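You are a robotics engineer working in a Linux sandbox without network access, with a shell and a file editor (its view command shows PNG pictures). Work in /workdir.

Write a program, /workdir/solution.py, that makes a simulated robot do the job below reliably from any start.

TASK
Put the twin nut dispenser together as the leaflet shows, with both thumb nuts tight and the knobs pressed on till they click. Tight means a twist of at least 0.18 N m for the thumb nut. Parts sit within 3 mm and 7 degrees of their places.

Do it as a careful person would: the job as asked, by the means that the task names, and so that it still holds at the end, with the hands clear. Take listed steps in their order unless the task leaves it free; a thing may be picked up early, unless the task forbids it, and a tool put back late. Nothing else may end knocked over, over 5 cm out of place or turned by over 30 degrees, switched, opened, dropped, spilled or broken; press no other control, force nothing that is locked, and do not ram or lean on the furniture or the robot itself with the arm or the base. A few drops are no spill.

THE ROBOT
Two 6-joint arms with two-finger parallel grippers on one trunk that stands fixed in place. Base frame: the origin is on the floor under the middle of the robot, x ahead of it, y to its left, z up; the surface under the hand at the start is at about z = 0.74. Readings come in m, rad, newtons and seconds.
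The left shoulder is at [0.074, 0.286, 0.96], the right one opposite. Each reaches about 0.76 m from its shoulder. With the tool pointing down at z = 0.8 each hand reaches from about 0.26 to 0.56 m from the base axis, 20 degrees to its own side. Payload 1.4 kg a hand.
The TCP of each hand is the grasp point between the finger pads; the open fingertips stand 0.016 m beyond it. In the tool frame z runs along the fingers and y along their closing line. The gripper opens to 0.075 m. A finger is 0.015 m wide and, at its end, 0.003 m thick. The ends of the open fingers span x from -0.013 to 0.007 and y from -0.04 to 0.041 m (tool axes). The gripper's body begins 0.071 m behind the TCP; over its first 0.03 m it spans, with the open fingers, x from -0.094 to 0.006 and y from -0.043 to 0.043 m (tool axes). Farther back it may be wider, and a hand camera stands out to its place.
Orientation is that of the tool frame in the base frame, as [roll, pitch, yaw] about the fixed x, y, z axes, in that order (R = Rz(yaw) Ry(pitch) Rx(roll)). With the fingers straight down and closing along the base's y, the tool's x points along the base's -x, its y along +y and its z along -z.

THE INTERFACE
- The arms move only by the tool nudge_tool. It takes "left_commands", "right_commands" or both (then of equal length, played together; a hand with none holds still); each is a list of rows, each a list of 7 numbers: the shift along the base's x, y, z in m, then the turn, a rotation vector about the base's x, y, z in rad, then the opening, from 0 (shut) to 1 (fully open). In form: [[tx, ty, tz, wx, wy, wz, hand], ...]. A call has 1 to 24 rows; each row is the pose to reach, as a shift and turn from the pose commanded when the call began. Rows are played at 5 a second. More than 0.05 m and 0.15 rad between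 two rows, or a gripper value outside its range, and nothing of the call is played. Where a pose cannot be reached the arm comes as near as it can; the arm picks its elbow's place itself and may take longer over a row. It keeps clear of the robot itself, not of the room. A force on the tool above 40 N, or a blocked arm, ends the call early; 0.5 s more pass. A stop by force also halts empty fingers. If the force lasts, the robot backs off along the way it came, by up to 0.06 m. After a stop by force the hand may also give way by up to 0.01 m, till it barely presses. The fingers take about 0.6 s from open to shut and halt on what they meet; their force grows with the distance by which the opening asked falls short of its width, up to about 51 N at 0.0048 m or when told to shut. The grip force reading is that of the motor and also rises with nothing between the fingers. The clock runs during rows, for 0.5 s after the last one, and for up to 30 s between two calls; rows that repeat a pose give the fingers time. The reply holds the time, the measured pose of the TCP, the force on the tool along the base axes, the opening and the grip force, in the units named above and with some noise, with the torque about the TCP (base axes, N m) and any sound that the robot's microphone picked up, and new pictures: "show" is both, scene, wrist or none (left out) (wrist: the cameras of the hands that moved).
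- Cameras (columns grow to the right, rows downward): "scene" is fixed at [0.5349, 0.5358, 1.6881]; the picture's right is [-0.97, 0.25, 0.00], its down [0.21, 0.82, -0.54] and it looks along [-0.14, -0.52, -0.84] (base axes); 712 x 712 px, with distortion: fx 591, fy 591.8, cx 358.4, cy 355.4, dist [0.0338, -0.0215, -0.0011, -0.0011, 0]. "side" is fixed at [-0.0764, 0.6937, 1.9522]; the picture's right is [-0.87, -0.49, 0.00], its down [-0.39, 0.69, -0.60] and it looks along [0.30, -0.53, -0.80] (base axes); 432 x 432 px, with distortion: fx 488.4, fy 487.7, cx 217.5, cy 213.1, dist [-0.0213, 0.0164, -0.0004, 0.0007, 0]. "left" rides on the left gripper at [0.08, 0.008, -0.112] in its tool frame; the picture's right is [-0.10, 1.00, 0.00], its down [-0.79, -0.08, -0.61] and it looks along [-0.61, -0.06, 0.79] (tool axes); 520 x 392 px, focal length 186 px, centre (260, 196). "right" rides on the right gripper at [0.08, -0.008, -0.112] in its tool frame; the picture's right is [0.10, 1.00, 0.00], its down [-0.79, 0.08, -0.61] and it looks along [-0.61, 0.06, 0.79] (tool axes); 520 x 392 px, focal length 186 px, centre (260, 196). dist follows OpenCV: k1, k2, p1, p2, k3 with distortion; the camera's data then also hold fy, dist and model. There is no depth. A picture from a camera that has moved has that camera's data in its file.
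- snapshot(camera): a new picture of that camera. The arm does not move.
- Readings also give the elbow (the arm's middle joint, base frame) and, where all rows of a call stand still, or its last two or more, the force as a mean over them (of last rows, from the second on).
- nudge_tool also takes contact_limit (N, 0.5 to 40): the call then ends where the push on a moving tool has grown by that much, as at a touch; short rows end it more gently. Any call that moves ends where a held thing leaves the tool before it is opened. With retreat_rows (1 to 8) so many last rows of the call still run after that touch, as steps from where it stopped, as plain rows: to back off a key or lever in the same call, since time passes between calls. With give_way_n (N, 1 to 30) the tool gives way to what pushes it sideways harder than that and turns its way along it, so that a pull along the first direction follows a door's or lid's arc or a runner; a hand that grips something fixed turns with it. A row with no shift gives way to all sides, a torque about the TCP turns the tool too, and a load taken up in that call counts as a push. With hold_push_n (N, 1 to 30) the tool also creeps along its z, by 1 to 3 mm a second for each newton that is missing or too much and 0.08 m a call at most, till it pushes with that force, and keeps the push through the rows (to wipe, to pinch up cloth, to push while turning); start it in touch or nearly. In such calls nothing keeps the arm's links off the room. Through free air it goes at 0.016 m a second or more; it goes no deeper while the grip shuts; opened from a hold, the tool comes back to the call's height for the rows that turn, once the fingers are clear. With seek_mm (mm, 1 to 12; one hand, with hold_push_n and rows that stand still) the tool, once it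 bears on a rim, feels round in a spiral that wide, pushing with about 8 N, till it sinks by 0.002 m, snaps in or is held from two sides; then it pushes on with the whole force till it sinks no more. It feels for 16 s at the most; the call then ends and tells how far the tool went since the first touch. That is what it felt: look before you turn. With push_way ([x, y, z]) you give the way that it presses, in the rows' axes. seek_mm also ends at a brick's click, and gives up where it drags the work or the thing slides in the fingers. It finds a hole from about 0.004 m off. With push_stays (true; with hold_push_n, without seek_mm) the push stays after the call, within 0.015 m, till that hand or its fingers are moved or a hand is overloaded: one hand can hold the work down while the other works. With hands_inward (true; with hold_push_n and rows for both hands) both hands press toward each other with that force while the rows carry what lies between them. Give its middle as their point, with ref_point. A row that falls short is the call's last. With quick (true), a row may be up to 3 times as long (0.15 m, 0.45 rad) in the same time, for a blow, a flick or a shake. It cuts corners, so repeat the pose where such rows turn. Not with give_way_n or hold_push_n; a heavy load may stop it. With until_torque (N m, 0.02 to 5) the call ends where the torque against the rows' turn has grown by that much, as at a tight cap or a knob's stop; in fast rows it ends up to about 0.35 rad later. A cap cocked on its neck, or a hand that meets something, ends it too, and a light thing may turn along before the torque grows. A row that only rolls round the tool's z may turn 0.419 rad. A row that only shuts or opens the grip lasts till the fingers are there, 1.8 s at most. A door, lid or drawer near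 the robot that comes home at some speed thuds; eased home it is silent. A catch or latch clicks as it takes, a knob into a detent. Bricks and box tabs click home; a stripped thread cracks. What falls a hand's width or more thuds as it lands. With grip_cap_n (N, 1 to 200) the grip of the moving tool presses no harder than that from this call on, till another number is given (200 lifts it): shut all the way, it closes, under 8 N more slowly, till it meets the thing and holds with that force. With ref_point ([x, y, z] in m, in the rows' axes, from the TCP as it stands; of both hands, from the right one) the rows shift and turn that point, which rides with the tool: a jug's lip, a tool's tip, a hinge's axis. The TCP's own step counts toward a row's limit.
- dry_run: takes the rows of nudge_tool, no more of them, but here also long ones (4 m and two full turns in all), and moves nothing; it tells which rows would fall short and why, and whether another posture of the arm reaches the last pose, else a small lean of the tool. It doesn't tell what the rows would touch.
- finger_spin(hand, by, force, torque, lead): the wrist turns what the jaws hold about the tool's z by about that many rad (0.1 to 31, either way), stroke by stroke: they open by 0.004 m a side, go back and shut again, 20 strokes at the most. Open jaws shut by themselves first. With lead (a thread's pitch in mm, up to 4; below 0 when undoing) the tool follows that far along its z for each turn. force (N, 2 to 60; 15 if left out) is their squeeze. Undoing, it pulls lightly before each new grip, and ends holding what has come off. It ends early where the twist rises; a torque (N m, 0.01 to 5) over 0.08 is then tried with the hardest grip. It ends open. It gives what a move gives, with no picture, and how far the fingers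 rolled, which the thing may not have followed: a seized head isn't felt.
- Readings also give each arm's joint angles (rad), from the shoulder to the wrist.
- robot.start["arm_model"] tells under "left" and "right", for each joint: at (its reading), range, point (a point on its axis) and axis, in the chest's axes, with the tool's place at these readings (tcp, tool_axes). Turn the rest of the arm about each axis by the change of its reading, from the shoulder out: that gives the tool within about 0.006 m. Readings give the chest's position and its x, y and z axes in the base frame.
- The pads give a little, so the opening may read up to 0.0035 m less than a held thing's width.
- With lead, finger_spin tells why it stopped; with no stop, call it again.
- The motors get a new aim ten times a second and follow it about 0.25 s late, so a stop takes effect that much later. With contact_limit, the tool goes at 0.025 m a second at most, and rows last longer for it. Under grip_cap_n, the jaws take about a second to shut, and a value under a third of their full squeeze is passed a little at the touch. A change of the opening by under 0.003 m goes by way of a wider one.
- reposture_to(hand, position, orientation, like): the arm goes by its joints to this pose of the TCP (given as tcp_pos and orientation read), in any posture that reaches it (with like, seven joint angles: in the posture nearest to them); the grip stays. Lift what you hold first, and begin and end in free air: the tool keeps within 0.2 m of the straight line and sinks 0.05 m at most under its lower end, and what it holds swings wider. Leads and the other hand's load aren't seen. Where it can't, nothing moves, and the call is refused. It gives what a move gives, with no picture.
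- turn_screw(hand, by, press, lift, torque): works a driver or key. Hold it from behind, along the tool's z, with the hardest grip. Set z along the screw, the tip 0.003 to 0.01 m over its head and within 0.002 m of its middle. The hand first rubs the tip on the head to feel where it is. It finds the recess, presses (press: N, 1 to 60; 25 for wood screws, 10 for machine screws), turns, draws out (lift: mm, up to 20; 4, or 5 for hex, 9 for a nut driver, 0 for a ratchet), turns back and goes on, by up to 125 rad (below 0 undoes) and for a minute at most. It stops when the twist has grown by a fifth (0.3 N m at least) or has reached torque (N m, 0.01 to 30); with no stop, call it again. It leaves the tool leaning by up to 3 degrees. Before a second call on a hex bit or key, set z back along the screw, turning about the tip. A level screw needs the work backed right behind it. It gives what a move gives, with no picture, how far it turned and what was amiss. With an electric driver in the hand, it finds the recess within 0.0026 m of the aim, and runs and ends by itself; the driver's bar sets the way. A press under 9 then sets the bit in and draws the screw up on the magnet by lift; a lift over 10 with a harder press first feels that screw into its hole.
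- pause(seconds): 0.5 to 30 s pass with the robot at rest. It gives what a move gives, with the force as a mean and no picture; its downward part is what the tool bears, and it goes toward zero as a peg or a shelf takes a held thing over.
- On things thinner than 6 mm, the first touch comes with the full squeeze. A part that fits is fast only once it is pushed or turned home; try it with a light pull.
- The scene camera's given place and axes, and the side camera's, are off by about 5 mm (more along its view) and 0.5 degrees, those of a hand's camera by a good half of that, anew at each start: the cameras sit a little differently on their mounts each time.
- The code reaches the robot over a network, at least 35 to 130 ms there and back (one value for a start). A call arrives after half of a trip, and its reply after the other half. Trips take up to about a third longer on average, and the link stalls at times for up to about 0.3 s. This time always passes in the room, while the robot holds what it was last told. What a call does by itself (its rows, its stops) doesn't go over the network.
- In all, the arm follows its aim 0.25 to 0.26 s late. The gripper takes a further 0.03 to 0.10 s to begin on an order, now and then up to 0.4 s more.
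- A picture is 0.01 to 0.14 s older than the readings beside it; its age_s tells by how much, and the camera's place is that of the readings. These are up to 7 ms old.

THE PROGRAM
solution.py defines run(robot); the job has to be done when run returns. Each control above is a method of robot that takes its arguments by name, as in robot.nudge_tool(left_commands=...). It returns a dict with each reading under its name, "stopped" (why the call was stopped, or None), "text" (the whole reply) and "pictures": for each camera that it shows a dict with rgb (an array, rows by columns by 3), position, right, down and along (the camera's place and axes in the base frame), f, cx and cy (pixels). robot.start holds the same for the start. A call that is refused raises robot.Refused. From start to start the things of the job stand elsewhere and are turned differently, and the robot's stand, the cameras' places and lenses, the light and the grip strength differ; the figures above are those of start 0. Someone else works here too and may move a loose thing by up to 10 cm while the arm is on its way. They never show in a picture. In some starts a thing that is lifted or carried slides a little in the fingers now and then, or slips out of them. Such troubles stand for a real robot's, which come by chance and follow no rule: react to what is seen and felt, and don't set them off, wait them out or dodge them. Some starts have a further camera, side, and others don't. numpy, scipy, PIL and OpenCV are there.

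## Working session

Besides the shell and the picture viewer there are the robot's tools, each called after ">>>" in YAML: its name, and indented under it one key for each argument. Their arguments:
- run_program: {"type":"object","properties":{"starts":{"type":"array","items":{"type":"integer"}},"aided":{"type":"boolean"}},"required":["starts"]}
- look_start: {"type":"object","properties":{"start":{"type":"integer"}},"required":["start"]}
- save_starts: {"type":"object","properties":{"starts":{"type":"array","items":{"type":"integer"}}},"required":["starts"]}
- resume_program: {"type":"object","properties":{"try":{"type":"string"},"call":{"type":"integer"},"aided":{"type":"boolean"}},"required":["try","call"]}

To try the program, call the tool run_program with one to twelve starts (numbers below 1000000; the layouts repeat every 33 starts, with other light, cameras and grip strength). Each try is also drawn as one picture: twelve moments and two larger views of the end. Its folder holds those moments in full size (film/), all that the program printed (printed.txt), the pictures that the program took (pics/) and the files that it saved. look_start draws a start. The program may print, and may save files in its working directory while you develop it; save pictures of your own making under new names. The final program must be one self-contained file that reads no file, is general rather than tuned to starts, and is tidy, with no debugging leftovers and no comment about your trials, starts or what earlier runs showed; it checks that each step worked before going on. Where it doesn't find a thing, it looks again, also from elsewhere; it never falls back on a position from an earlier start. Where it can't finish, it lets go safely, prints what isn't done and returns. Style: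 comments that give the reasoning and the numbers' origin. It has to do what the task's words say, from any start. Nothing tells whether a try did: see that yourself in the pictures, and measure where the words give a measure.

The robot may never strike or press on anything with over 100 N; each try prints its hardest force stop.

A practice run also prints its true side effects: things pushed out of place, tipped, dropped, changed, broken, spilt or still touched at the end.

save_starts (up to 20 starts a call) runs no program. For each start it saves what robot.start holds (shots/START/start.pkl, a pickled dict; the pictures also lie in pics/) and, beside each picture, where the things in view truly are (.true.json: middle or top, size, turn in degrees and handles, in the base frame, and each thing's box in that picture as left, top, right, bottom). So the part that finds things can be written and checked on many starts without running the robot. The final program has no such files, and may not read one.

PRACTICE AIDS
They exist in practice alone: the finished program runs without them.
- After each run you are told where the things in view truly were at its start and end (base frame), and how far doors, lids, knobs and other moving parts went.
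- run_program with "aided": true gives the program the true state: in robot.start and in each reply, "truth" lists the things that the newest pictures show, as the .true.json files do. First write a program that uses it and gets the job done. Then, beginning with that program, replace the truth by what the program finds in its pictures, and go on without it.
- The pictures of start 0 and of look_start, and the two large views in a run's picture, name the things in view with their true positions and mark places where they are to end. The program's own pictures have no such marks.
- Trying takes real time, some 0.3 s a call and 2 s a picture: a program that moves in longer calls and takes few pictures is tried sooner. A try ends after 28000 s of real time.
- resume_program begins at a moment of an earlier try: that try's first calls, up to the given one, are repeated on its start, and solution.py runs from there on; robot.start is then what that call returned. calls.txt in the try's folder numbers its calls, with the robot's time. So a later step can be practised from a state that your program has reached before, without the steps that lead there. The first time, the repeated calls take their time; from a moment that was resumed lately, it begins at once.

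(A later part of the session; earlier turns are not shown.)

```bash
cd /workdir/runs; for s in 211 215 201; do echo "-- $s"; grep -B4 -A9 "TROUBLE" 039_start$s/log.txt | grep -v "steer\|leave$\|sink\|enter" | cut -c1-140; done | head -75; grep -c "RUB" 039*/log.txt | tr '\n' ' '; grep -h "twists" 039*/log.txt | cut -c1-150
```

```text
-- 211
== housing call 244 t 556.9 cpu 52
  pick housing right tilt 42 w 58.0 at [0.386 -0.275 0.772] trust 0.92
    246 look housing 0.99  e-t(abs) [-1.6 6.8 0.5]
  STOP 250 stopped in row 6 (right hand): the held thing left the tool; the commanded pose is now the measured one
  TROUBLE 251 stopped in row 6 (right hand): the held thing left the tool; the commanded pose is now the measured one
    258 regain
== housing call 258 t 582.7 cpu 53
  inspect [0.388 -0.273 0.772] 0.55
  pick housing right tilt 48 w 58.0 at [0.393 -0.271 0.772] trust 0.98
    263 look housing 1.00  e-t(abs) [-1.7 7.5 0.6]
    268 look housing 1.00  e-t [0.8 -3.6 0.5] tilt 1
    width 57.8 in hand [3.3 -0.5 -0.2 0.1 1.3 -0.4]
    269 look housing 0.96 stand -1.00 off [-3.8 -5.8 37.5 -1.1 -0.7 0.7] e-t [1.0 -0.4 0.2] tilt 1
--
    403 look hopper 0.85 off [0.3 -0.2 0.4 0.1 -0.0 0.5] e-t [0.4 -0.5 0.5] tilt 0
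== red lid call 403 t 852.3 cpu 95
  pick red lid left tilt 36 w 35.2 at [0.322 0.474 0.754] trust 1.00
    405 look lid 1.00  e-t(abs) [-2.5 9.0 -0.0]
  TROUBLE 409 the fingers are empty
== red lid call 410 t 868.5 cpu 96
  inspect [0.325 0.474 0.754] 0.55
  pick red lid left tilt 30 w 35.2 at [0.325 0.473 0.754] trust 1.00
    412 look lid 1.00  e-t(abs) [-3.5 9.7 -0.2]
    416 look lid 0.98  e-t [-1.6 2.4 0.7] tilt 0
    width 35.7 in hand [1.2 0.2 -0.6 -0.4 0.4 0.1]
    417 look lid 0.97 hopper 0.78 off [0.7 -1.9 26.8 -0.7 0.3 -0.7] e-t [-0.0 1.3 -0.9] tilt 1
    420 look lid 0.96 hopper 0.75 off [-0.8 0.7 11.5 -0.7 -0.2 -0.4] e-t [-0.7 1.9 -0.2] tilt 1
--
  pick green lid right tilt 54 w 35.2 at [0.682 -0.333 0.754] trust 0.94
    438 look lid 0.99  e-t(abs) [0.4 7.3 -0.2]
  STOP 443 stopped in row 5 (right hand): the held thing left the tool; the commanded pose is now the measured one
  TROUBLE 444 stopped in row 5 (right hand): the held thing left the tool; the commanded pose is now the measured one
    451 regain
== green lid call 451 t 951.8 cpu 109
  inspect [0.679 -0.331 0.754] 0.55
  pick green lid right tilt 54 w 35.2 at [0.685 -0.327 0.754] trust 0.81
    453 look lid 0.97  e-t(abs) [-0.2 6.1 -0.2]
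    458 look lid 0.97  e-t [4.8 -2.9 1.0] tilt 2
    width 35.3 in hand [3.3 0.1 -0.0 -0.7 0.0 0.1]
    459 look lid 0.98 hopper 0.75 off [-2.8 -3.9 24.9 -0.2 -0.3 0.5] e-t [0.3 0.1 0.9] tilt 1
-- 215
    259 lag [3.6 -13.5 -1.9 -2.3 -1.4 -3.5] wrench [-1.1 1.4 11.5 -0.0 -0.2 -0.8] [-7.7, 2.0, -4.9] [0.12, -0.36, 1.3] w 62.6
    260 lag [0.8 -9.6 -2.4 -1.7 -0.8 -2.5] wrench [-0.7 0.8 11.5 -0.1 -0.1 -1.2] [-3.3, 1.3, -11.1] [0.12, 0.42, 1.06] w 63.1
    261 lag [-3.6 -7.9 -3.5 -1.0 0.7 -0.8] wrench [-0.6 0.2 11.5 -0.2 -0.0 -1.4] [-6.3, 4.0, -11.6] [-0.15, -0.31, 1.23] w 63.6
  STOP 262 stopped in row 4 (left hand): the held thing left the tool; the commanded pose is now the measured one
  TROUBLE 263 stopped in row 4 (left hand): the held thing left the tool; the commanded pose is now the measured one
    272 regain
== turn call 272 t 631.1 cpu 52
  twirl left 0 0.0624 10 of 10 [0.476 0.104] [0.476 0.104]
    273 look stand 0.99  e-t(abs) [1.7 6.1 1.7]
    281 lag [-1.3 1.4 -3.4 0.7 0.3 -2.3] wrench [0.3 -0.1 11.8 -0.0 0.0 -1.0] [-6.4, 3.4, -11.1] [-0.36, -0.27, 1.3] w 62.6
    282 lag [-1.0 1.3 -3.8 0.6 0.5 -0.7] wrench [0.4 0.1 11.8 -0.0 0.0 -1.2] [-7.5, 2.1, -15.9] [-0.09, -0.2, 1.08] w 62.9
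    283 lag [-0.7 0.7 -4.2 0.6 0.8 -1.0] wrench [0.3 0.2 11.9 -0.0 0.1 -1.3] [-4.5, 1.7, -6.4] [0.28, 0.03, 1.32] w 62.9
-- 201
    81 look nut 0.97 off [0.5 0.1 0.2 0.9 0.1 -0.1] 
== screw call 81 t 164.4 cpu 38
  sweep right 12 180.0
    82 look nut 1.00  
  TROUBLE 135 the arm fell short
    twists 0.07 | 0.12 | 0.06 | 0.07 | 0.04 | 0.06 | 0.07 | 0.06 | 0.11 | 0.10 | 0.06 0.05 0.07 0.03 0.10 | 0.04 0.06 0.06 0.04 0.12 | 0.31
    141 regain
== screw call 141 t 320.1 cpu 39
  sweep right 6 165.0
    142 look nut 0.90  
    153 look stand 0.99  e-t(abs) [-4.5 4.8 1.8]
    twists 0.27 | 0.38
    nut [118.1 0.2 98.0] 
== thumb nut call 153 t 341.4 cpu 40
039_start200/log.txt:16 039_start201/log.txt:13 039_start202/log.txt:9 039_start206/log.txt:17 039_start207/log.txt:12 039_start208/log.txt:12 039_start211/log.txt:12 039_start212/log.txt:12 039_start215/log.txt:10 039_start216/log.txt:17 039_start217/log.txt:4 039_start231/log.txt:1     twists 0.07 | 0.02 | 0.06 | 0.03 | 0.04 | 0.07 | 0.09 | 0.03 | 0.05 | 0.03 | 0.03 | 0.06 | 0.07 | 0.03 | 0.09 0.05 0.07 0.07 | 0.10 0.09 0.05 0.12
    twists 0.06 | 0.06 | 0.05 | 0.08 | 0.09 | 0.06 | 0.09 | 0.08 | 0.07 | 0.04 | 0.07 | 0.10 | 0.09 0.06 0.08 0.06 | 0.06 0.07 0.13 0.07 | 0.08 0.08 0
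    twists 0.07 | 0.12 | 0.06 | 0.07 | 0.04 | 0.06 | 0.07 | 0.06 | 0.11 | 0.10 | 0.06 0.05 0.07 0.03 0.10 | 0.04 0.06 0.06 0.04 0.12 | 0.31
    twists 0.27 | 0.38
    twists 0.08 | 0.09 | 0.02 | 0.08 | 0.04 | 0.04 | 0.05 | 0.09 | 0.06 | 0.08 0.08 0.08 0.09 0.03 | 0.05 0.11 0.32 | 0.31 | 0.36
    twists 0.05 | 0.06 | 0.06 | 0.06 | 0.05 | 0.07 | 0.09 | 0.06 | 0.09 | 0.05 | 0.08 | 0.07 | 0.10 | 0.06 | 0.04 0.04 0.08 0.07 | 0.07 0.07 0.07 0.08
    twists 0.08 | 0.08 | 0.10 | 0.07 | 0.07 | 0.04 | 0.11 | 0.09 | 0.12 | 0.11 | 0.05 | 0.08 | 0.10 | 0.08 | 0.05 | 0.06 | 0.09 | 0.07 0.06 0.09 | 0.0
    twists 0.07 | 0.09 | 0.08 | 0.07 | 0.08 | 0.09 | 0.08 | 0.04 | 0.07 | 0.07 | 0.07 | 0.05 | 0.08 | 0.11 | 0.11 | 0.07 | 0.06 | 0.09 | 0.08 0.09 0.0
    twists 0.04 | 0.12 | 0.06 | 0.08 | 0.06 | 0.08 | 0.04 | 0.08 | 0.07 | 0.09 | 0.09 | 0.08 | 0.07 | 0.05 | 0.08 | 0.02 | 0.06 | 0.05 0.07 0.08 | 0.1
    twists 0.02 | 0.03 | 0.03 | 0.06 | 0.03 | 0.03 | 0.05 | 0.04 | 0.02 | 0.07 0.07 0.07 0.04 0.04 | 0.06 0.20 | 0.49
    twists 0.07 | 0.04 | 0.07 | 0.07 | 0.11 | 0.03 | 0.06 | 0.04 | 0.07 | 0.02 0.10 0.04 0.08 0.06 | 0.03 0.13 0.51
    twists 0.09 | 0.06 | 0.01 | 0.05 | 0.05 | 0.06 | 0.06 | 0.06 | 0.08 | 0.10 | 0.04 | 0.05 | 0.06 | 0.08 0.07 0.08 0.03 | 0.10 0.14 0.44
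    twists 0.05 | 0.04 | 0.06 | 0.04 | 0.00 | 0.06 | 0.06 | 0.06 | 0.05 | 0.09 0.07 0.06 0.05 0.02 | 0.04 0.14 0.23 | 0.41
    twists 0.05 | 0.06 | 0.08 | 0.10 | 0.04 | 0.05 | 0.07 | 0.10 | 0.06 | 0.03 0.05 0.04 0.06 0.06 | 0.07 0.10 0.26 | 0.23 | 0.56
    twists 0.05 | 0.07 | 0.06 | 0.08 | 0.09 | 0.06 | 0.02 | 0.07 | 0.10 | 0.06 | 0.08 | 0.08 | 0.07 | 0.09 | 0.08 0.05 0.09 0.08 | 0.05 0.08 0.07 0.14
    twists 0.08 | 0.05 | 0.05 | 0.09 | 0.07 | 0.06 | 0.08 | 0.03 | 0.04 | 0.06 | 0.05 | 0.05 | 0.06 | 0.07 | 0.12 0.11 0.05 0.07 | 0.06 0.07 0.09 0.09
    twists 0.03 | 0.02 | 0.06 | 0.07 | 0.02 | 0.03 | 0.05 | 0.02 | 0.05 | 0.09 0.03 0.07 0.05 0.08 | 0.06 0.09 0.39
    twists 0.08 | 0.05 | 0.07 | 0.06 | 0.08 | 0.05 | 0.09 | 0.08 | 0.09 | 0.04 | 0.09 | 0.07 | 0.06 | 0.07 | 0.09 | 0.07 0.04 0.07 0.14 | 0.23 | 0.24 
    twists 0.06 | 0.06 | 0.07 | 0.07 | 0.09 | 0.05 | 0.05 | 0.05 | 0.05 | 0.08 | 0.03 | 0.09 | 0.09 | 0.09 | 0.06 | 0.10 | 0.07 0.08 0.09 | 0.06 0.08 
    twists 0.04 | 0.02 | 0.06 | 0.03 | 0.05 | 0.05 | 0.07 | 0.06 | 0.05 | 0.07 0.03 0.06 0.05 0.05 | 0.10 0.12 0.56
    twists 0.08 | 0.07 | 0.05 | 0.07 | 0.09 | 0.10 | 0.04 | 0.03 | 0.04 | 0.06 0.07 0.09 0.09 0.05 | 0.03 0.12 0.20 | 0.48
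    twists 0.06 | 0.05 | 0.06 | 0.05 | 0.07 | 0.02 | 0.07 | 0.03 | 0.05 | 0.06 0.08 0.02 0.06 0.06 | 0.05 0.16 0.47
    twists 0.07 | 0.07 | 0.03 | 0.08 | 0.05 | 0.07 | 0.04 | 0.05 | 0.06 | 0.06 | 0.04 | 0.06 | 0.07 | 0.04 | 0.06 0.09 0.08 0.06 | 0.05 0.06 0.10 0.27
    twists 0.03 | 0.07 | 0.05 | 0.07 | 0.04 | 0.02 | 0.04 | 0.08 | 0.05 | 0.05 0.08 0.07 0.07 0.04 | 0.09 0.11 0.47
```

```bash
cd /workdir; wc -l src/*.py; cat src/25_arm.py
```

```text
   194 src/10_geom.py
   125 src/20_parts.py
   273 src/25_arm.py
   370 src/30_vision.py
   143 src/35_search.py
   238 src/40_world.py
   334 src/50_plan.py
   195 src/60_motion.py
   108 src/65_eyes.py
   339 src/70_hands.py
   297 src/80_job.py
  2616 total


# ------------------------------------------------------------------ what is known, and how well

class Node:
    """Something with a pose that the pictures can correct. Its errors fill one slot of the shared covariance."""

    slot, trust = slice(0, 0), 1.0

    def motion(self):
        """How the node moves (about the base's origin) with each of the estimated errors."""
        J = self.parent.motion() if self.parent else np.zeros((6, Belief.SIZE))
        J[:, self.slot] += adjoint(self.pose())[:, :self.slot.stop - self.slot.start]
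        return J

    def __init__(self, local, parent=None):
        self.local, self.parent = local, parent

    def pose(self):
        return self.parent.pose() @ self.local if self.parent else self.local

    def correct(self, step):
        self.local = self.local @ stepped(step)

    def root(self):
        return self.parent.root() if self.parent else self


class Body(Node):
    """A thing on the table. trust tells how well the latest pictures bore it out; at 0 its place is not known."""

    def __init__(self, kind, local, parent=None):
        super().__init__(local, parent)
        self.kind, self.trust, self.fallen = kind, 0.0, False
        # The seat that it was last taken from, and the places where it was sought in vain.
        self.source, self.refuted = None, []

    def middle(self):
        return apply(self.pose(), self.kind.middle)

    def shape(self):
        return self.kind.mesh, self.pose()

    def toppled(self):
        return not self.parent and self.local[2, 2] < 0.9


class Belief:
    """One Kalman filter over the arms' errors, the cameras' mounts and the parts' poses."""

    SIZE = 2 * 21 + 6 * (4 + 20)

    def __init__(self):
        self.P = np.zeros((self.SIZE, self.SIZE))
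        self.nodes = []

    def add(self, node, sd):
        start = self.nodes[-1].slot.stop if self.nodes else 0
        node.slot = slice(start, start + len(sd))
        self.nodes.append(node)
        self.loosen(node, sd)
        return node

    def forget(self, node, sd, about=None):
        self.P[node.slot], self.P[:, node.slot] = 0, 0
        self.loosen(node, sd, about)

    def loosen(self, node, sd, about=None):
        """Adds doubt: sd is given in the node's own axes, or in those of the pose about."""
        root = np.diag(sd) if about is None else adjoint(inverse(node.pose()) @ about) * sd
        self.P[node.slot, node.slot] += root @ root.T

    def correct(self, change):
        for node in self.nodes:
            node.correct(change[node.slot])

    def saved(self):
        return self.P.copy(), [vars(node).copy() for node in self.nodes]

    def restore(self, saved):
        self.P = saved[0].copy()
        for node, state in zip(self.nodes, saved[1]):
            vars(node).update(state)

    def attach(self, body, parent, pose):
        """From now on the body, at this pose, moves with this parent (None: the table)."""
        F = np.eye(self.SIZE)
        F[body.slot] = adjoint(inverse(pose)) @ (body.motion() - (parent.motion() if parent else 0))
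        self.P = F @ self.P @ F.T
        body.parent, body.local = parent, inverse(parent.pose()) @ pose if parent else pose

    def impose(self, body, pose, sd, about):
        """Takes in that the body has this pose on its parent; sd is infinite where that is not known."""
        rows = adjoint(inverse(about) @ body.pose()) / sd[:, None]
        miss = step_of(inverse(about) @ pose @ inverse(body.pose()) @ about) / sd
        H = np.zeros_like(self.P)
        H[body.slot, body.slot] = rows.T @ rows
        self.P = self.narrowed(H)
        self.correct(self.P[:, body.slot] @ rows.T @ miss)

    def narrowed(self, information):
        P = np.linalg.solve(np.eye(self.SIZE) + self.P @ information, self.P)
        return (P + P.T) / 2


# ------------------------------------------------------------------ the arms
# Lengths and joint ranges are those of robot.start["arm_model"]; the left arm mirrors the right.

LIMITS = np.array([[-2.583, 3.019], [-1.536, 2.059], [0.035, 3.054], [-1.536, 1.536], [0.035, 3.107], [-2.059, 2.059]])
UPPER, FORE, CRANK, WRIST = 0.264, 0.245, 0.06, 0.074
DOWN = turned(np.pi * EY)
FLANGE = at(-44, 0, -166.3) @ DOWN
OPEN = 0.075
# The middle of the fingertips' pads.
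PINCH = at(-1, 0, 7)
# Measured on this robot, joint by joint: how far the command has to lead (rad) before friction lets the joint
# follow, how far from its aim the joint then comes to rest, and its torque (N m) for each rad that it trails.
BAND = np.array([7, 17, 12, 12, 10, 8]) * 1e-3
SCATTER = np.array([2.5, 4, 6, 3, 2.5, 2]) * 1e-3
STIFFNESS = np.array([80, 80, 80, 10, 10, 10])
# A finger as the hand's camera shows it, in mm: z, x of its far edge, y of its inner and outer face.
FIN = [(-66, -85, 3.5, 26.5), (-50, -63, 3, 24), (-25, -42, 2, 14.3), (-12, -29, 1, 7.7), (-4, -21, 0.3, 6.2),
       (6, -13, 0.1, 4.1), (14.4, -4, 0, 2.5)]
FINGERS = [Kind("finger", [loft(BLACK, *[rectangle(6.2 - x, y1 - y0, z, (6.2 + x) / 2, s * (y0 + y1) / 2)
                                         for z, x, y0, y1 in FIN]),
                           block(VAGUE, -96, 9, *sorted((0, s * 32)), -82, -62)]) for s in (1, -1)]
# Boxes round the upper arm, forearm, wrist and hand, to tell what they hide in a picture.
HIDING = {1: Mesh(block(VAGUE, -50, 50, -55, 55, -50, 310)), 2: Mesh(block(VAGUE, -50, 290, -48, 48, -20, 110)),
          3: Mesh(block(VAGUE, -50, 105, -50, 50, -115, 45)),
          5: Mesh(block(VAGUE, -96, 10, -48, 48, -108, -66), block(VAGUE, -84, -4, -40, 40, -175, -100))}
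CAMERA_CASE = Mesh(block(VAGUE, 0, 102, -26, 26, -145, -92))
# Balls (x, y, z, radius) that fill the same links of the left arm and one finger, to keep them clear of the room.
# The links' are 5 mm too thick, since they are placed less exactly than the fingers.
BALLS = {
    2: [(x, 0, 60, 47) for x in (0, 60, 120, 180, 245)],
    3: [(0, 0, -50, 47), (62, 0, -74, 47)],
    5: [(x, y, -87, 22) for x in (-10, -44, -78) for y in (-28, 0, 28)]
    + [(-44, 0, -122, 41), (-44, 0, -160, 41), (85, 8, -118, 21), (55, 6, -122, 13), (25, 4, -125, 13)]}
FIN_BALLS = np.array([(x, (y0 + y1) / 2, z, (y1 - y0) / 2) for z, far, y0, y1 in [*FIN, (-38, -53, 2.5, 19)]
                      for x in np.linspace(far + (y1 - y0) / 2, 6.2 - (y1 - y0) / 2, 3)]) * MM
# The robot's own deck, pole and the arms' feet, in the base frame.
TRUNK = np.array([(-82, 163, -433, 433, 798, 862), (-100, 0, -50, 50, 862, 1700),
                  (15, 105, 255, 345, 862, 950), (15, 105, -345, -255, 862, 950)])
TRUNK_SHAPE = Mesh(*[block(VAGUE, *box) for box in TRUNK]), np.eye(4)


def links(side, q):
    """Frames of the six links for joint angles q (or a stack of them); the last is the tool's."""
    q = np.moveaxis(q, -1, 0)
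    frames = [hinge(2, side * q[0], (0.06, -0.3 * side, 0.96))]
    for joint in (hinge(1, q[1], (0.02, 0, 0)), hinge(1, q[2] - np.pi / 2, (0, 0, UPPER)),
                  hinge(1, q[3] - np.pi / 2, (FORE, 0, CRANK)), hinge(0, side * (np.pi / 2 - q[4]), (0, 0, -WRIST)),
                  hinge(2, -side * q[5]) @ FLANGE):
        frames.append(frames[-1] @ joint)
    return frames


def angles(side, T):
    """Joint angles for tool poses T, and the length that the arm has to spare (below 0: out of reach)."""
    T = T @ inverse(FLANGE)
    x, y, z = np.moveaxis(T[..., :3, 3] - (0.06, -0.3 * side, 0.96), -1, 0)
    azimuth = np.arctan2(y, x)
    T = hinge(2, -azimuth) @ T
    pitch, lean = np.arctan2(T[..., 0, 2], T[..., 2, 2]), -np.arcsin(np.clip(T[..., 1, 2], -1, 1))
    T = hinge(0, -lean) @ hinge(1, -pitch) @ T
    out, up = np.hypot(x, y) + WRIST * np.sin(pitch) - 0.02, z + WRIST * np.cos(pitch)
    far, fore = np.hypot(out, up), np.hypot(FORE, CRANK)
    shoulder = np.arctan2(out, up) - np.arccos(np.clip((UPPER ** 2 + far ** 2 - fore ** 2) / (2 * UPPER * far), -1, 1))
    elbow = np.arccos(np.clip((far ** 2 - UPPER ** 2 - fore ** 2) / (2 * UPPER * fore), -1, 1)) + np.arctan2(CRANK, FORE)
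    q = [side * azimuth, shoulder, elbow, wrap(pitch - shoulder - elbow + np.pi), np.pi / 2 - side * lean,
         -side * np.arctan2(T[..., 1, 0], T[..., 0, 0])]
    return np.stack(q, -1), UPPER + fore - far


def levers(q):
    """How strongly the arm's weight bends the shoulder, elbow and wrist."""
    fore = q[..., 1] + q[..., 2] - np.pi / 2
    hand = -0.12 * np.sin(fore + q[..., 3] - np.pi / 2)
    reach = FORE * np.cos(fore) + CRANK * np.sin(fore)
    zero = np.zeros_like(hand)
    return np.stack([zero, UPPER * np.sin(q[..., 1]) + 0.6 * reach + 0.3 * hand, reach + 0.6 * hand, hand, zero, zero], -1)


class Arm(Node):
    """Where an arm truly is for its readings: its foot, its joints' zeros and their bending are estimated,
    and a last small error at the tool (the wobble) that fades as the arm moves on."""

    PRIOR = np.r_[spread(10, 0.8), np.array([2, 2, 2, 3.5, 2.5, 2.5]) * DEG, [0.06] * 3, np.zeros(6)]
    WOBBLE = spread(0.9, 0.3)
    # The readings at which a call was stopped or fell short.
    balked = ()

    def __init__(self, name, reply):
        self.name, self.side = name, 1 if name == "right" else -1
        # The part in the hand, how it is held, the seat that it goes to, and how well it fitted the last picture.
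        self.parent, self.held, self.grip, self.target, self.fitted = None, None, None, None, 0
        self.foot = np.array([0.06, -0.3 * self.side, 0.96])
        self.errors = np.zeros(21)
        self.read(reply)
        self.command, self.opening, self.load = self.q.copy(), min(self.width, OPEN), np.zeros(6)
        # Rows are steps from the commanded pose, which is not told: after a stop the arm is astray from it.
        self.astray = False
        # How far each joint hangs off its command and how far friction makes it trail, with their covariance.
        self.sag, self.band = np.zeros(6), BAND.copy()
        self.doubt = [np.eye(2) * (0.2 * band) ** 2 for band in BAND]

    def read(self, reply):
        self.told = frame(reply[self.name + "_tcp_pos"],
                          Rotation.from_euler("xyz", reply[self.name + "_orientation"]).as_matrix())
        # The tool's pose is given with more digits than the joints' angles are.
        self.q = angles(self.side, self.told)[0]
        self.width, self.squeeze = reply[self.name + "_width"], reply[self.name + "_grasp_force"]

    def holds(self):
        return self.width > 0.4 * self.grip.width and self.squeeze > 2

    def correct(self, step):
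        self.errors = self.errors + step

    def base(self):
        return shifted(stepped(self.errors[:6]), self.foot) @ frame(-self.foot)

    def bent(self, q):
        return self.errors[6:12] + levers(q) * np.r_[0, self.errors[12:15], 0, 0]

    def frames(self, q):
        base = self.base()
        frames = [base @ link for link in links(self.side, q + self.bent(q))]
        return frames[:5] + [frames[5] @ stepped(self.errors[15:])]

    def tool(self, q):
        return self.frames(q)[5]

    def pose(self):
        return self.tool(self.q)

    def solve(self, T):
        """The readings at which the tool truly is at T, and the reach to spare."""
        true, spare = angles(self.side, inverse(self.base()) @ T @ inverse(stepped(self.errors[15:])))
        return true - self.bent(true - self.bent(true)), spare

    def screws(self, q):
        """The motion about the base's origin for a turn of each joint."""
        frames = self.frames(q)
        frames[5] = frames[5] @ inverse(FLANGE)
        signs = self.side, 1, 1, 1, -self.side, -self.side
        return np.array([s * adjoint(T)[:, 3 + axis] for T, axis, s in zip(frames, (2, 1, 1, 1, 0, 2), signs)]).T

    def steering(self, pose):
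        """How a pose that rides on the tool moves, in its own axes, for a turn of each joint."""
        return adjoint(inverse(pose)) @ self.screws(self.q)

    def motion(self):
        screws = self.screws(self.q)
        J = np.zeros((6, Belief.SIZE))
        J[:, self.slot] = np.c_[adjoint(frame(self.foot)), screws, (screws * levers(self.q))[:, 1:4], adjoint(self.pose())]
        return J

    def fingers(self):
        return [Body(kind, frame(s * self.width / 2 * EY), self) for kind, s in zip(FINGERS, (1, -1))]

    def shapes(self, own_camera):
        frames = self.frames(self.q)
        return ([(mesh, frames[k]) for k, mesh in HIDING.items()] + [finger.shape() for finger in self.fingers()]
                + [(CAMERA_CASE, frames[5])] * (not own_camera))

    def balls(self, q, width):
        """Centres and radii of the balls that fill the arm; the fingers' come last."""
        frames = self.frames(q)
        groups = [(frames[k], np.array(balls) * (1, -self.side, 1, 1) * MM) for k, balls in BALLS.items()]
        groups += [(frames[5], (FIN_BALLS + (0, width / 2, 0, 0)) * (1, s, 1, 1)) for s in (1, -1)]
        return (np.concatenate([apply(T, balls[:, :3]) for T, balls in groups], -2),
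                np.concatenate([balls[:, 3] for _, balls in groups]))
```

```bash
cd /workdir; cat src/40_world.py
```

```text
# ------------------------------------------------------------------ the robot's picture of the room

# Large things first: what they explain of a picture is not mistaken for a smaller one.
KIT = [STAND, LEAFLET, PLATE, RED_LID, GREEN_LID, HOUSING, HOUSING, WHEEL, WHEEL, HOPPER, HOPPER, RACK, CUP, CUP,
       KNOB, KNOB, NUT, NUT]
# These run along the table, to within so many degrees.
FACING = {LEAFLET: 0, STAND: 49, RACK: 49}
# These are modelled only well enough to keep clear of them.
SCENERY = LEAFLET, RACK


class World:
    LOST, SURE = 0.22, 0.62

    def __init__(self, start):
        self.belief = Belief()
        self.arms = {name: self.belief.add(Arm(name, start), Arm.PRIOR) for name in ("left", "right")}
        for arm in self.arms.values():
            self.drift(arm, np.inf)
        self.cameras, self.woods, self.table = {}, {}, None
        self.kit = [self.belief.add(Body(kind, np.eye(4)), np.zeros(6)) for kind in KIT]
        self.stand, self.rack = self.of(STAND)[0], self.of(RACK)[0]
        for kind, x in (GREEN_TICKET, -43), (RED_TICKET, 43):
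            self.kit.append(self.belief.add(Body(kind, at(x, 0, 8), self.rack), spread((3, 1, 0.3), (2, 0.2, 1.5))))

    @property
    def bodies(self):
        """Those whose place is known."""
        return [body for body in self.kit if body.root().trust]

    def of(self, kind):
        return [body for body in self.kit if body.kind is kind]

    def missing(self, trust=0):
        return [body for body in self.kit if not body.parent and body.trust <= trust]

    def drift(self, arm, way):
        """After the tool has gone this way (m), less is known of its wobble."""
        kept = np.exp(-way / 0.15)
        slot = slice(arm.slot.start + 15, arm.slot.stop)
        P = self.belief.P
        P[slot] *= kept
        P[:, slot] *= kept
        P[slot, slot] += np.diag(Arm.WOBBLE ** 2 * (1 - kept ** 2))
        arm.errors[15:] *= kept

    def read(self, reply):
        for arm in self.arms.values():
            before = arm.told
            arm.read(reply)
            step = difference(arm.told, before)
            self.drift(arm, norm(step[:3]) + 0.2 * norm(step[3:]))

    def lay(self, body, pose, shift, turn):
        """The body lies on the table at about this pose (mm, degrees)."""
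        body.parent, body.local = None, pose
        self.belief.forget(body, spread((shift, shift, 0.2), (0.1, 0.1, turn)), frame(body.middle()))

    def mislay(self, body):
        """The body has fallen, somewhere near its last place."""
        self.lay(body, planar(*body.middle()[:2], TABLE + body.kind.rest, 0), 30, 0)
        body.trust, body.fallen = 0, True

    def refute(self, body):
        """The body is not where it seemed to be."""
        body.refuted.append(body.middle())
        body.trust = 0
        if body.parent:
            self.mislay(body)

    def take(self, arm, body, grip):
        """The body is between the pads now, and has squared itself to them."""
        tool = arm.pose()
        self.belief.attach(body, arm, body.pose())
        self.belief.loosen(body, spread((0.5, 5, 0.3), (4, 1, 8)), tool)
        self.belief.impose(body, tool @ inverse(grip.T), spread((np.inf, 0.8, np.inf), (1, np.inf, 1)), tool)
        arm.held, arm.grip, arm.target = body, grip, None

    def stir(self, body, size=1.0):
        """The body may have slid: between the pads, in its seat or on the table."""
        if isinstance(body.parent, Arm):
            # It slides where its weight or a seat pushes it, and swings about the line between the pads.
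            pinch = body.parent.pose() @ PINCH
            self.belief.loosen(body, size * spread(0.5, (2, 9, 2)), pinch)
            self.belief.loosen(body, np.sqrt(size) * spread((0, 0, 5), 0), frame(pinch[:3, 3]))
            self.belief.loosen(body, size * spread((0, 0, 2), 0))
        elif body.parent:
            self.belief.loosen(body, size * spread(3.5, 4))
        else:
            turn = min(10, 0.4 / body.kind.radius)
            self.belief.loosen(body, size * spread((8, 8, 0), (0, 0, turn)), frame(body.middle()))

    def view(self, name, picture):
        view, arm = View(picture), self.arms.get(name)
        if name not in self.cameras:
            # How far the cameras sit from their told places is given with the robot's description.
            mount = Node(inverse(arm.told) @ view.T, arm) if arm else Node(view.T)
            self.cameras[name] = self.belief.add(mount, spread(2.7, 0.3) if arm else spread((5, 5, 9), 0.5))
        view.camera = self.cameras[name]
        view.T = view.camera.pose()
        view.blockers = [TRUNK_SHAPE] + [shape for other in self.arms.values() for shape in other.shapes(other is arm)]
        self.woods[name] = view.wood_colour(self.woods.get(name))
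        view.classify(self.woods[name])
        return view

    def fit(self, view, fingers=False):
        """Fits the bodies to a view. Gives, for each that it should show, how well it bears the body out and how
        much that counts."""
        shown = [body for body in self.bodies if self.in_view(view, body)]
        fitted, blockers = [body for body in shown if body.kind not in SCENERY], view.blockers
        if fingers:
            meshes = [kind.mesh for kind in FINGERS]
            view.blockers = [s for s in blockers if s[0] not in meshes or norm(s[1][:3, 3] - view.T[:3, 3]) > 0.17]
            fitted += view.camera.parent.fingers()
        fit = Fit(self.belief, view, fitted, [body for body in shown if body not in fitted])
        view.blockers, seen, weight = blockers, {}, {}
        for body in [body for body in shown if body in fit.support]:
            colour, visible = colours(view, body.kind, body.pose(), [b.shape() for b in shown if b is not body])
            if visible > 0.25:
                seen[body] = fit.support[body] * ramp(colour, 0.1, 0.45)
                weight[body] = 0.6 * ramp(visible, 0.3, 0.8) * ramp(fit.length[body], 0, 120)
        return seen, weight

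    def comb(self, view, body):
        """Tries all the ways (mm, degrees) in which a held part can have slid and swung, and moves it to the best."""
        pinch = body.parent.pose() @ PINCH
        pivot, (along, across, deep) = pinch[:3, 3], pinch[:3, :3].T
        x, z, swing = np.mgrid[-10:11, -10:11, -20:21:2].reshape(3, -1, 1)
        steps = np.c_[(x * along + z * deep) * MM, swing * DEG * across]
        outline = Outline(view, *body.shape(), [b.shape() for b in self.bodies if b is not body])
        step = steps[(outline.rate(view, steps, pivot, 1.5) - 0.1 * (x ** 2 + z ** 2 + swing ** 2 / 2)[:, 0]).argmax()]
        body.local = inverse(body.parent.pose()) @ frame(pivot) @ stepped(step) @ shifted(body.pose(), -pivot)
        self.stir(body, 0.2)

    def retry(self, view, fingers, old, bodies, shake, gain):
        """Shakes the bodies and fits anew. That is kept only if one of them then fits well, and better by this gain."""
        saved = self.belief.saved()
        for body in bodies:
            shake(body)
        new = self.fit(view, fingers)
        if any(new[0].get(body, 0) > max(old[0].get(body, 0) + gain, Fit.GOOD) for body in bodies):
            return new
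        self.belief.restore(saved)
        view.T = view.camera.pose()
        return old

    def absorb(self, name, picture, watched=(), fingers=False):
        """Takes in a picture. The watched bodies are sought farther off if they do not fit where they were."""
        view, arm = self.view(name, picture), self.arms.get(name)
        held = arm and arm.held
        before = held and held.local
        seen, weight = self.fit(view, fingers)
        slid = [body for body in watched if seen.get(body, 1) < (max(0.6, arm.fitted - 0.12) if body is held else 0.6)]
        if slid:
            seen, weight = self.retry(view, fingers, (seen, weight), slid, self.stir, 0.02)
        if held in slid and seen.get(held, 1) < 0.6:
            seen, weight = self.retry(view, fingers, (seen, weight), [held], lambda body: self.comb(view, body), 0.15)
        # A held part that fits this badly is more likely to be hard to see than to be where the fit has put it.
        if seen.get(held, 1) < 0.35:
            held.local = before
        if arm:
            arm.fitted = seen.get(held, 0)
        # A picture that fits nothing may be at fault itself.
        if any(quality > Fit.GOOD and body.root() is not view.camera.root() for body, quality in seen.items()):
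            for body in seen:
                judged = self.rack if body.parent is self.rack else body
                if judged.trust and not judged.parent:
                    judged.trust += weight[body] * (seen[body] - judged.trust) * (1 if judged is body else 0.5)
                    judged.trust *= judged.trust > self.LOST
        return view, seen

    @staticmethod
    def in_view(view, body):
        local = apply(inverse(view.T), body.middle())
        size = view.f * body.kind.radius / max(local[2], 0.02)
        return local[2] > -body.kind.radius and size > 6 and view.inside(view.pixels(local), -1.5 * size - 15)

    def with_load(self, body):
        """One shape for a body and all that it carries."""
        parts = [(b.kind, inverse(body.pose()) @ b.pose()) for b in self.kit if b.root() is body]
        if len(parts) == 1:
            return body.kind
        return Kind(body.kind.name, [placed(solid, frame(T[:3, 3] / MM, T[:3, :3])) for kind, T in parts for solid in kind.solids])

    def refit(self, view, bodies):
        fitted = [body for body in self.bodies if body.root() in bodies and body.kind not in SCENERY]
        if fitted:
            Fit(self.belief, view, fitted, [body for body in self.bodies if body not in fitted])

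    def review(self, view, body):
        """Corrects a bare body on the table if a close view shows that it lies otherwise. Tells whether it did."""
        if body.parent or self.with_load(body) is not body.kind or not (body.fallen or body.kind.name in RIVALS):
            return False
        search = Search(view, self.table, [b.shape() for b in self.bodies if b is not body])
        if body.fallen:
            region = np.repeat(body.middle()[:2], 2) + np.tile((-0.03, 0.03), 2)
            quality, pose = search.find(body.kind, region, rests(body.kind, True), most=5)
            wrong = quality > max(Fit.GOOD, search.check(body.kind, body.pose())[0] + 0.06)
        else:
            quality, pose = search.settle(body.kind, body.pose())
            wrong = quality > Fit.GOOD and norm(difference(pose, body.pose()) / spread(40, 50)) > 1
        if wrong:
            self.lay(body, pose, 3, 3)
            self.refit(view, [body])
        return wrong

    def discover(self, view, least):
        """Places the missing bodies that fit the view at least so well, and doubtful ones that fit better elsewhere."""
        if self.table is None:
            self.table = view.table()
        search, found = None, []
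        for body in self.missing(self.SURE):
            if body is not self.stand and not self.stand.trust:
                break
            if body.trust and body.kind in (STAND, LEAFLET):
                continue
            search = search or Search(view, self.table, [b.shape() for b in self.bodies])
            kind, region, limit = self.with_load(body), self.table.copy(), FACING.get(body.kind)
            yaws = None if limit is None else (np.arange(-limit, limit + 1, 7) - 90) * DEG
            (x, y), ways = self.stand.pose()[:2, 3], rests(body.kind, body.fallen)
            if kind is LEAFLET:
                # It stands behind the stand. Its white is that of the wall, so only the wood round it places it.
                quality, pose = Search(view, (-9, 9, -9, 9), search.known).find(
                    kind, (x + 0.06, x + 0.25, y - 0.25, y + 0.25), ways, yaws, most=1)
            else:
                # Farther along the table lies somebody else's work.
                region[2:] = np.clip(region[2:], y - 0.7, y + 0.7) if self.stand.trust else region[2:]
                quality, pose = search.find(kind, region, ways, yaws, refuted=body.refuted)
            # These three have colours and sizes that nothing else has.
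            quality = np.sqrt(quality) if body.kind in FACING else quality
            if quality > max(least, body.trust + 0.2):
                self.lay(body, pose, 12, 6 if kind.period or body.fallen else 0)
                body.trust = quality
                found.append(body)
                search.explain([(kind.mesh, pose)])
        self.refit(view, found)
```

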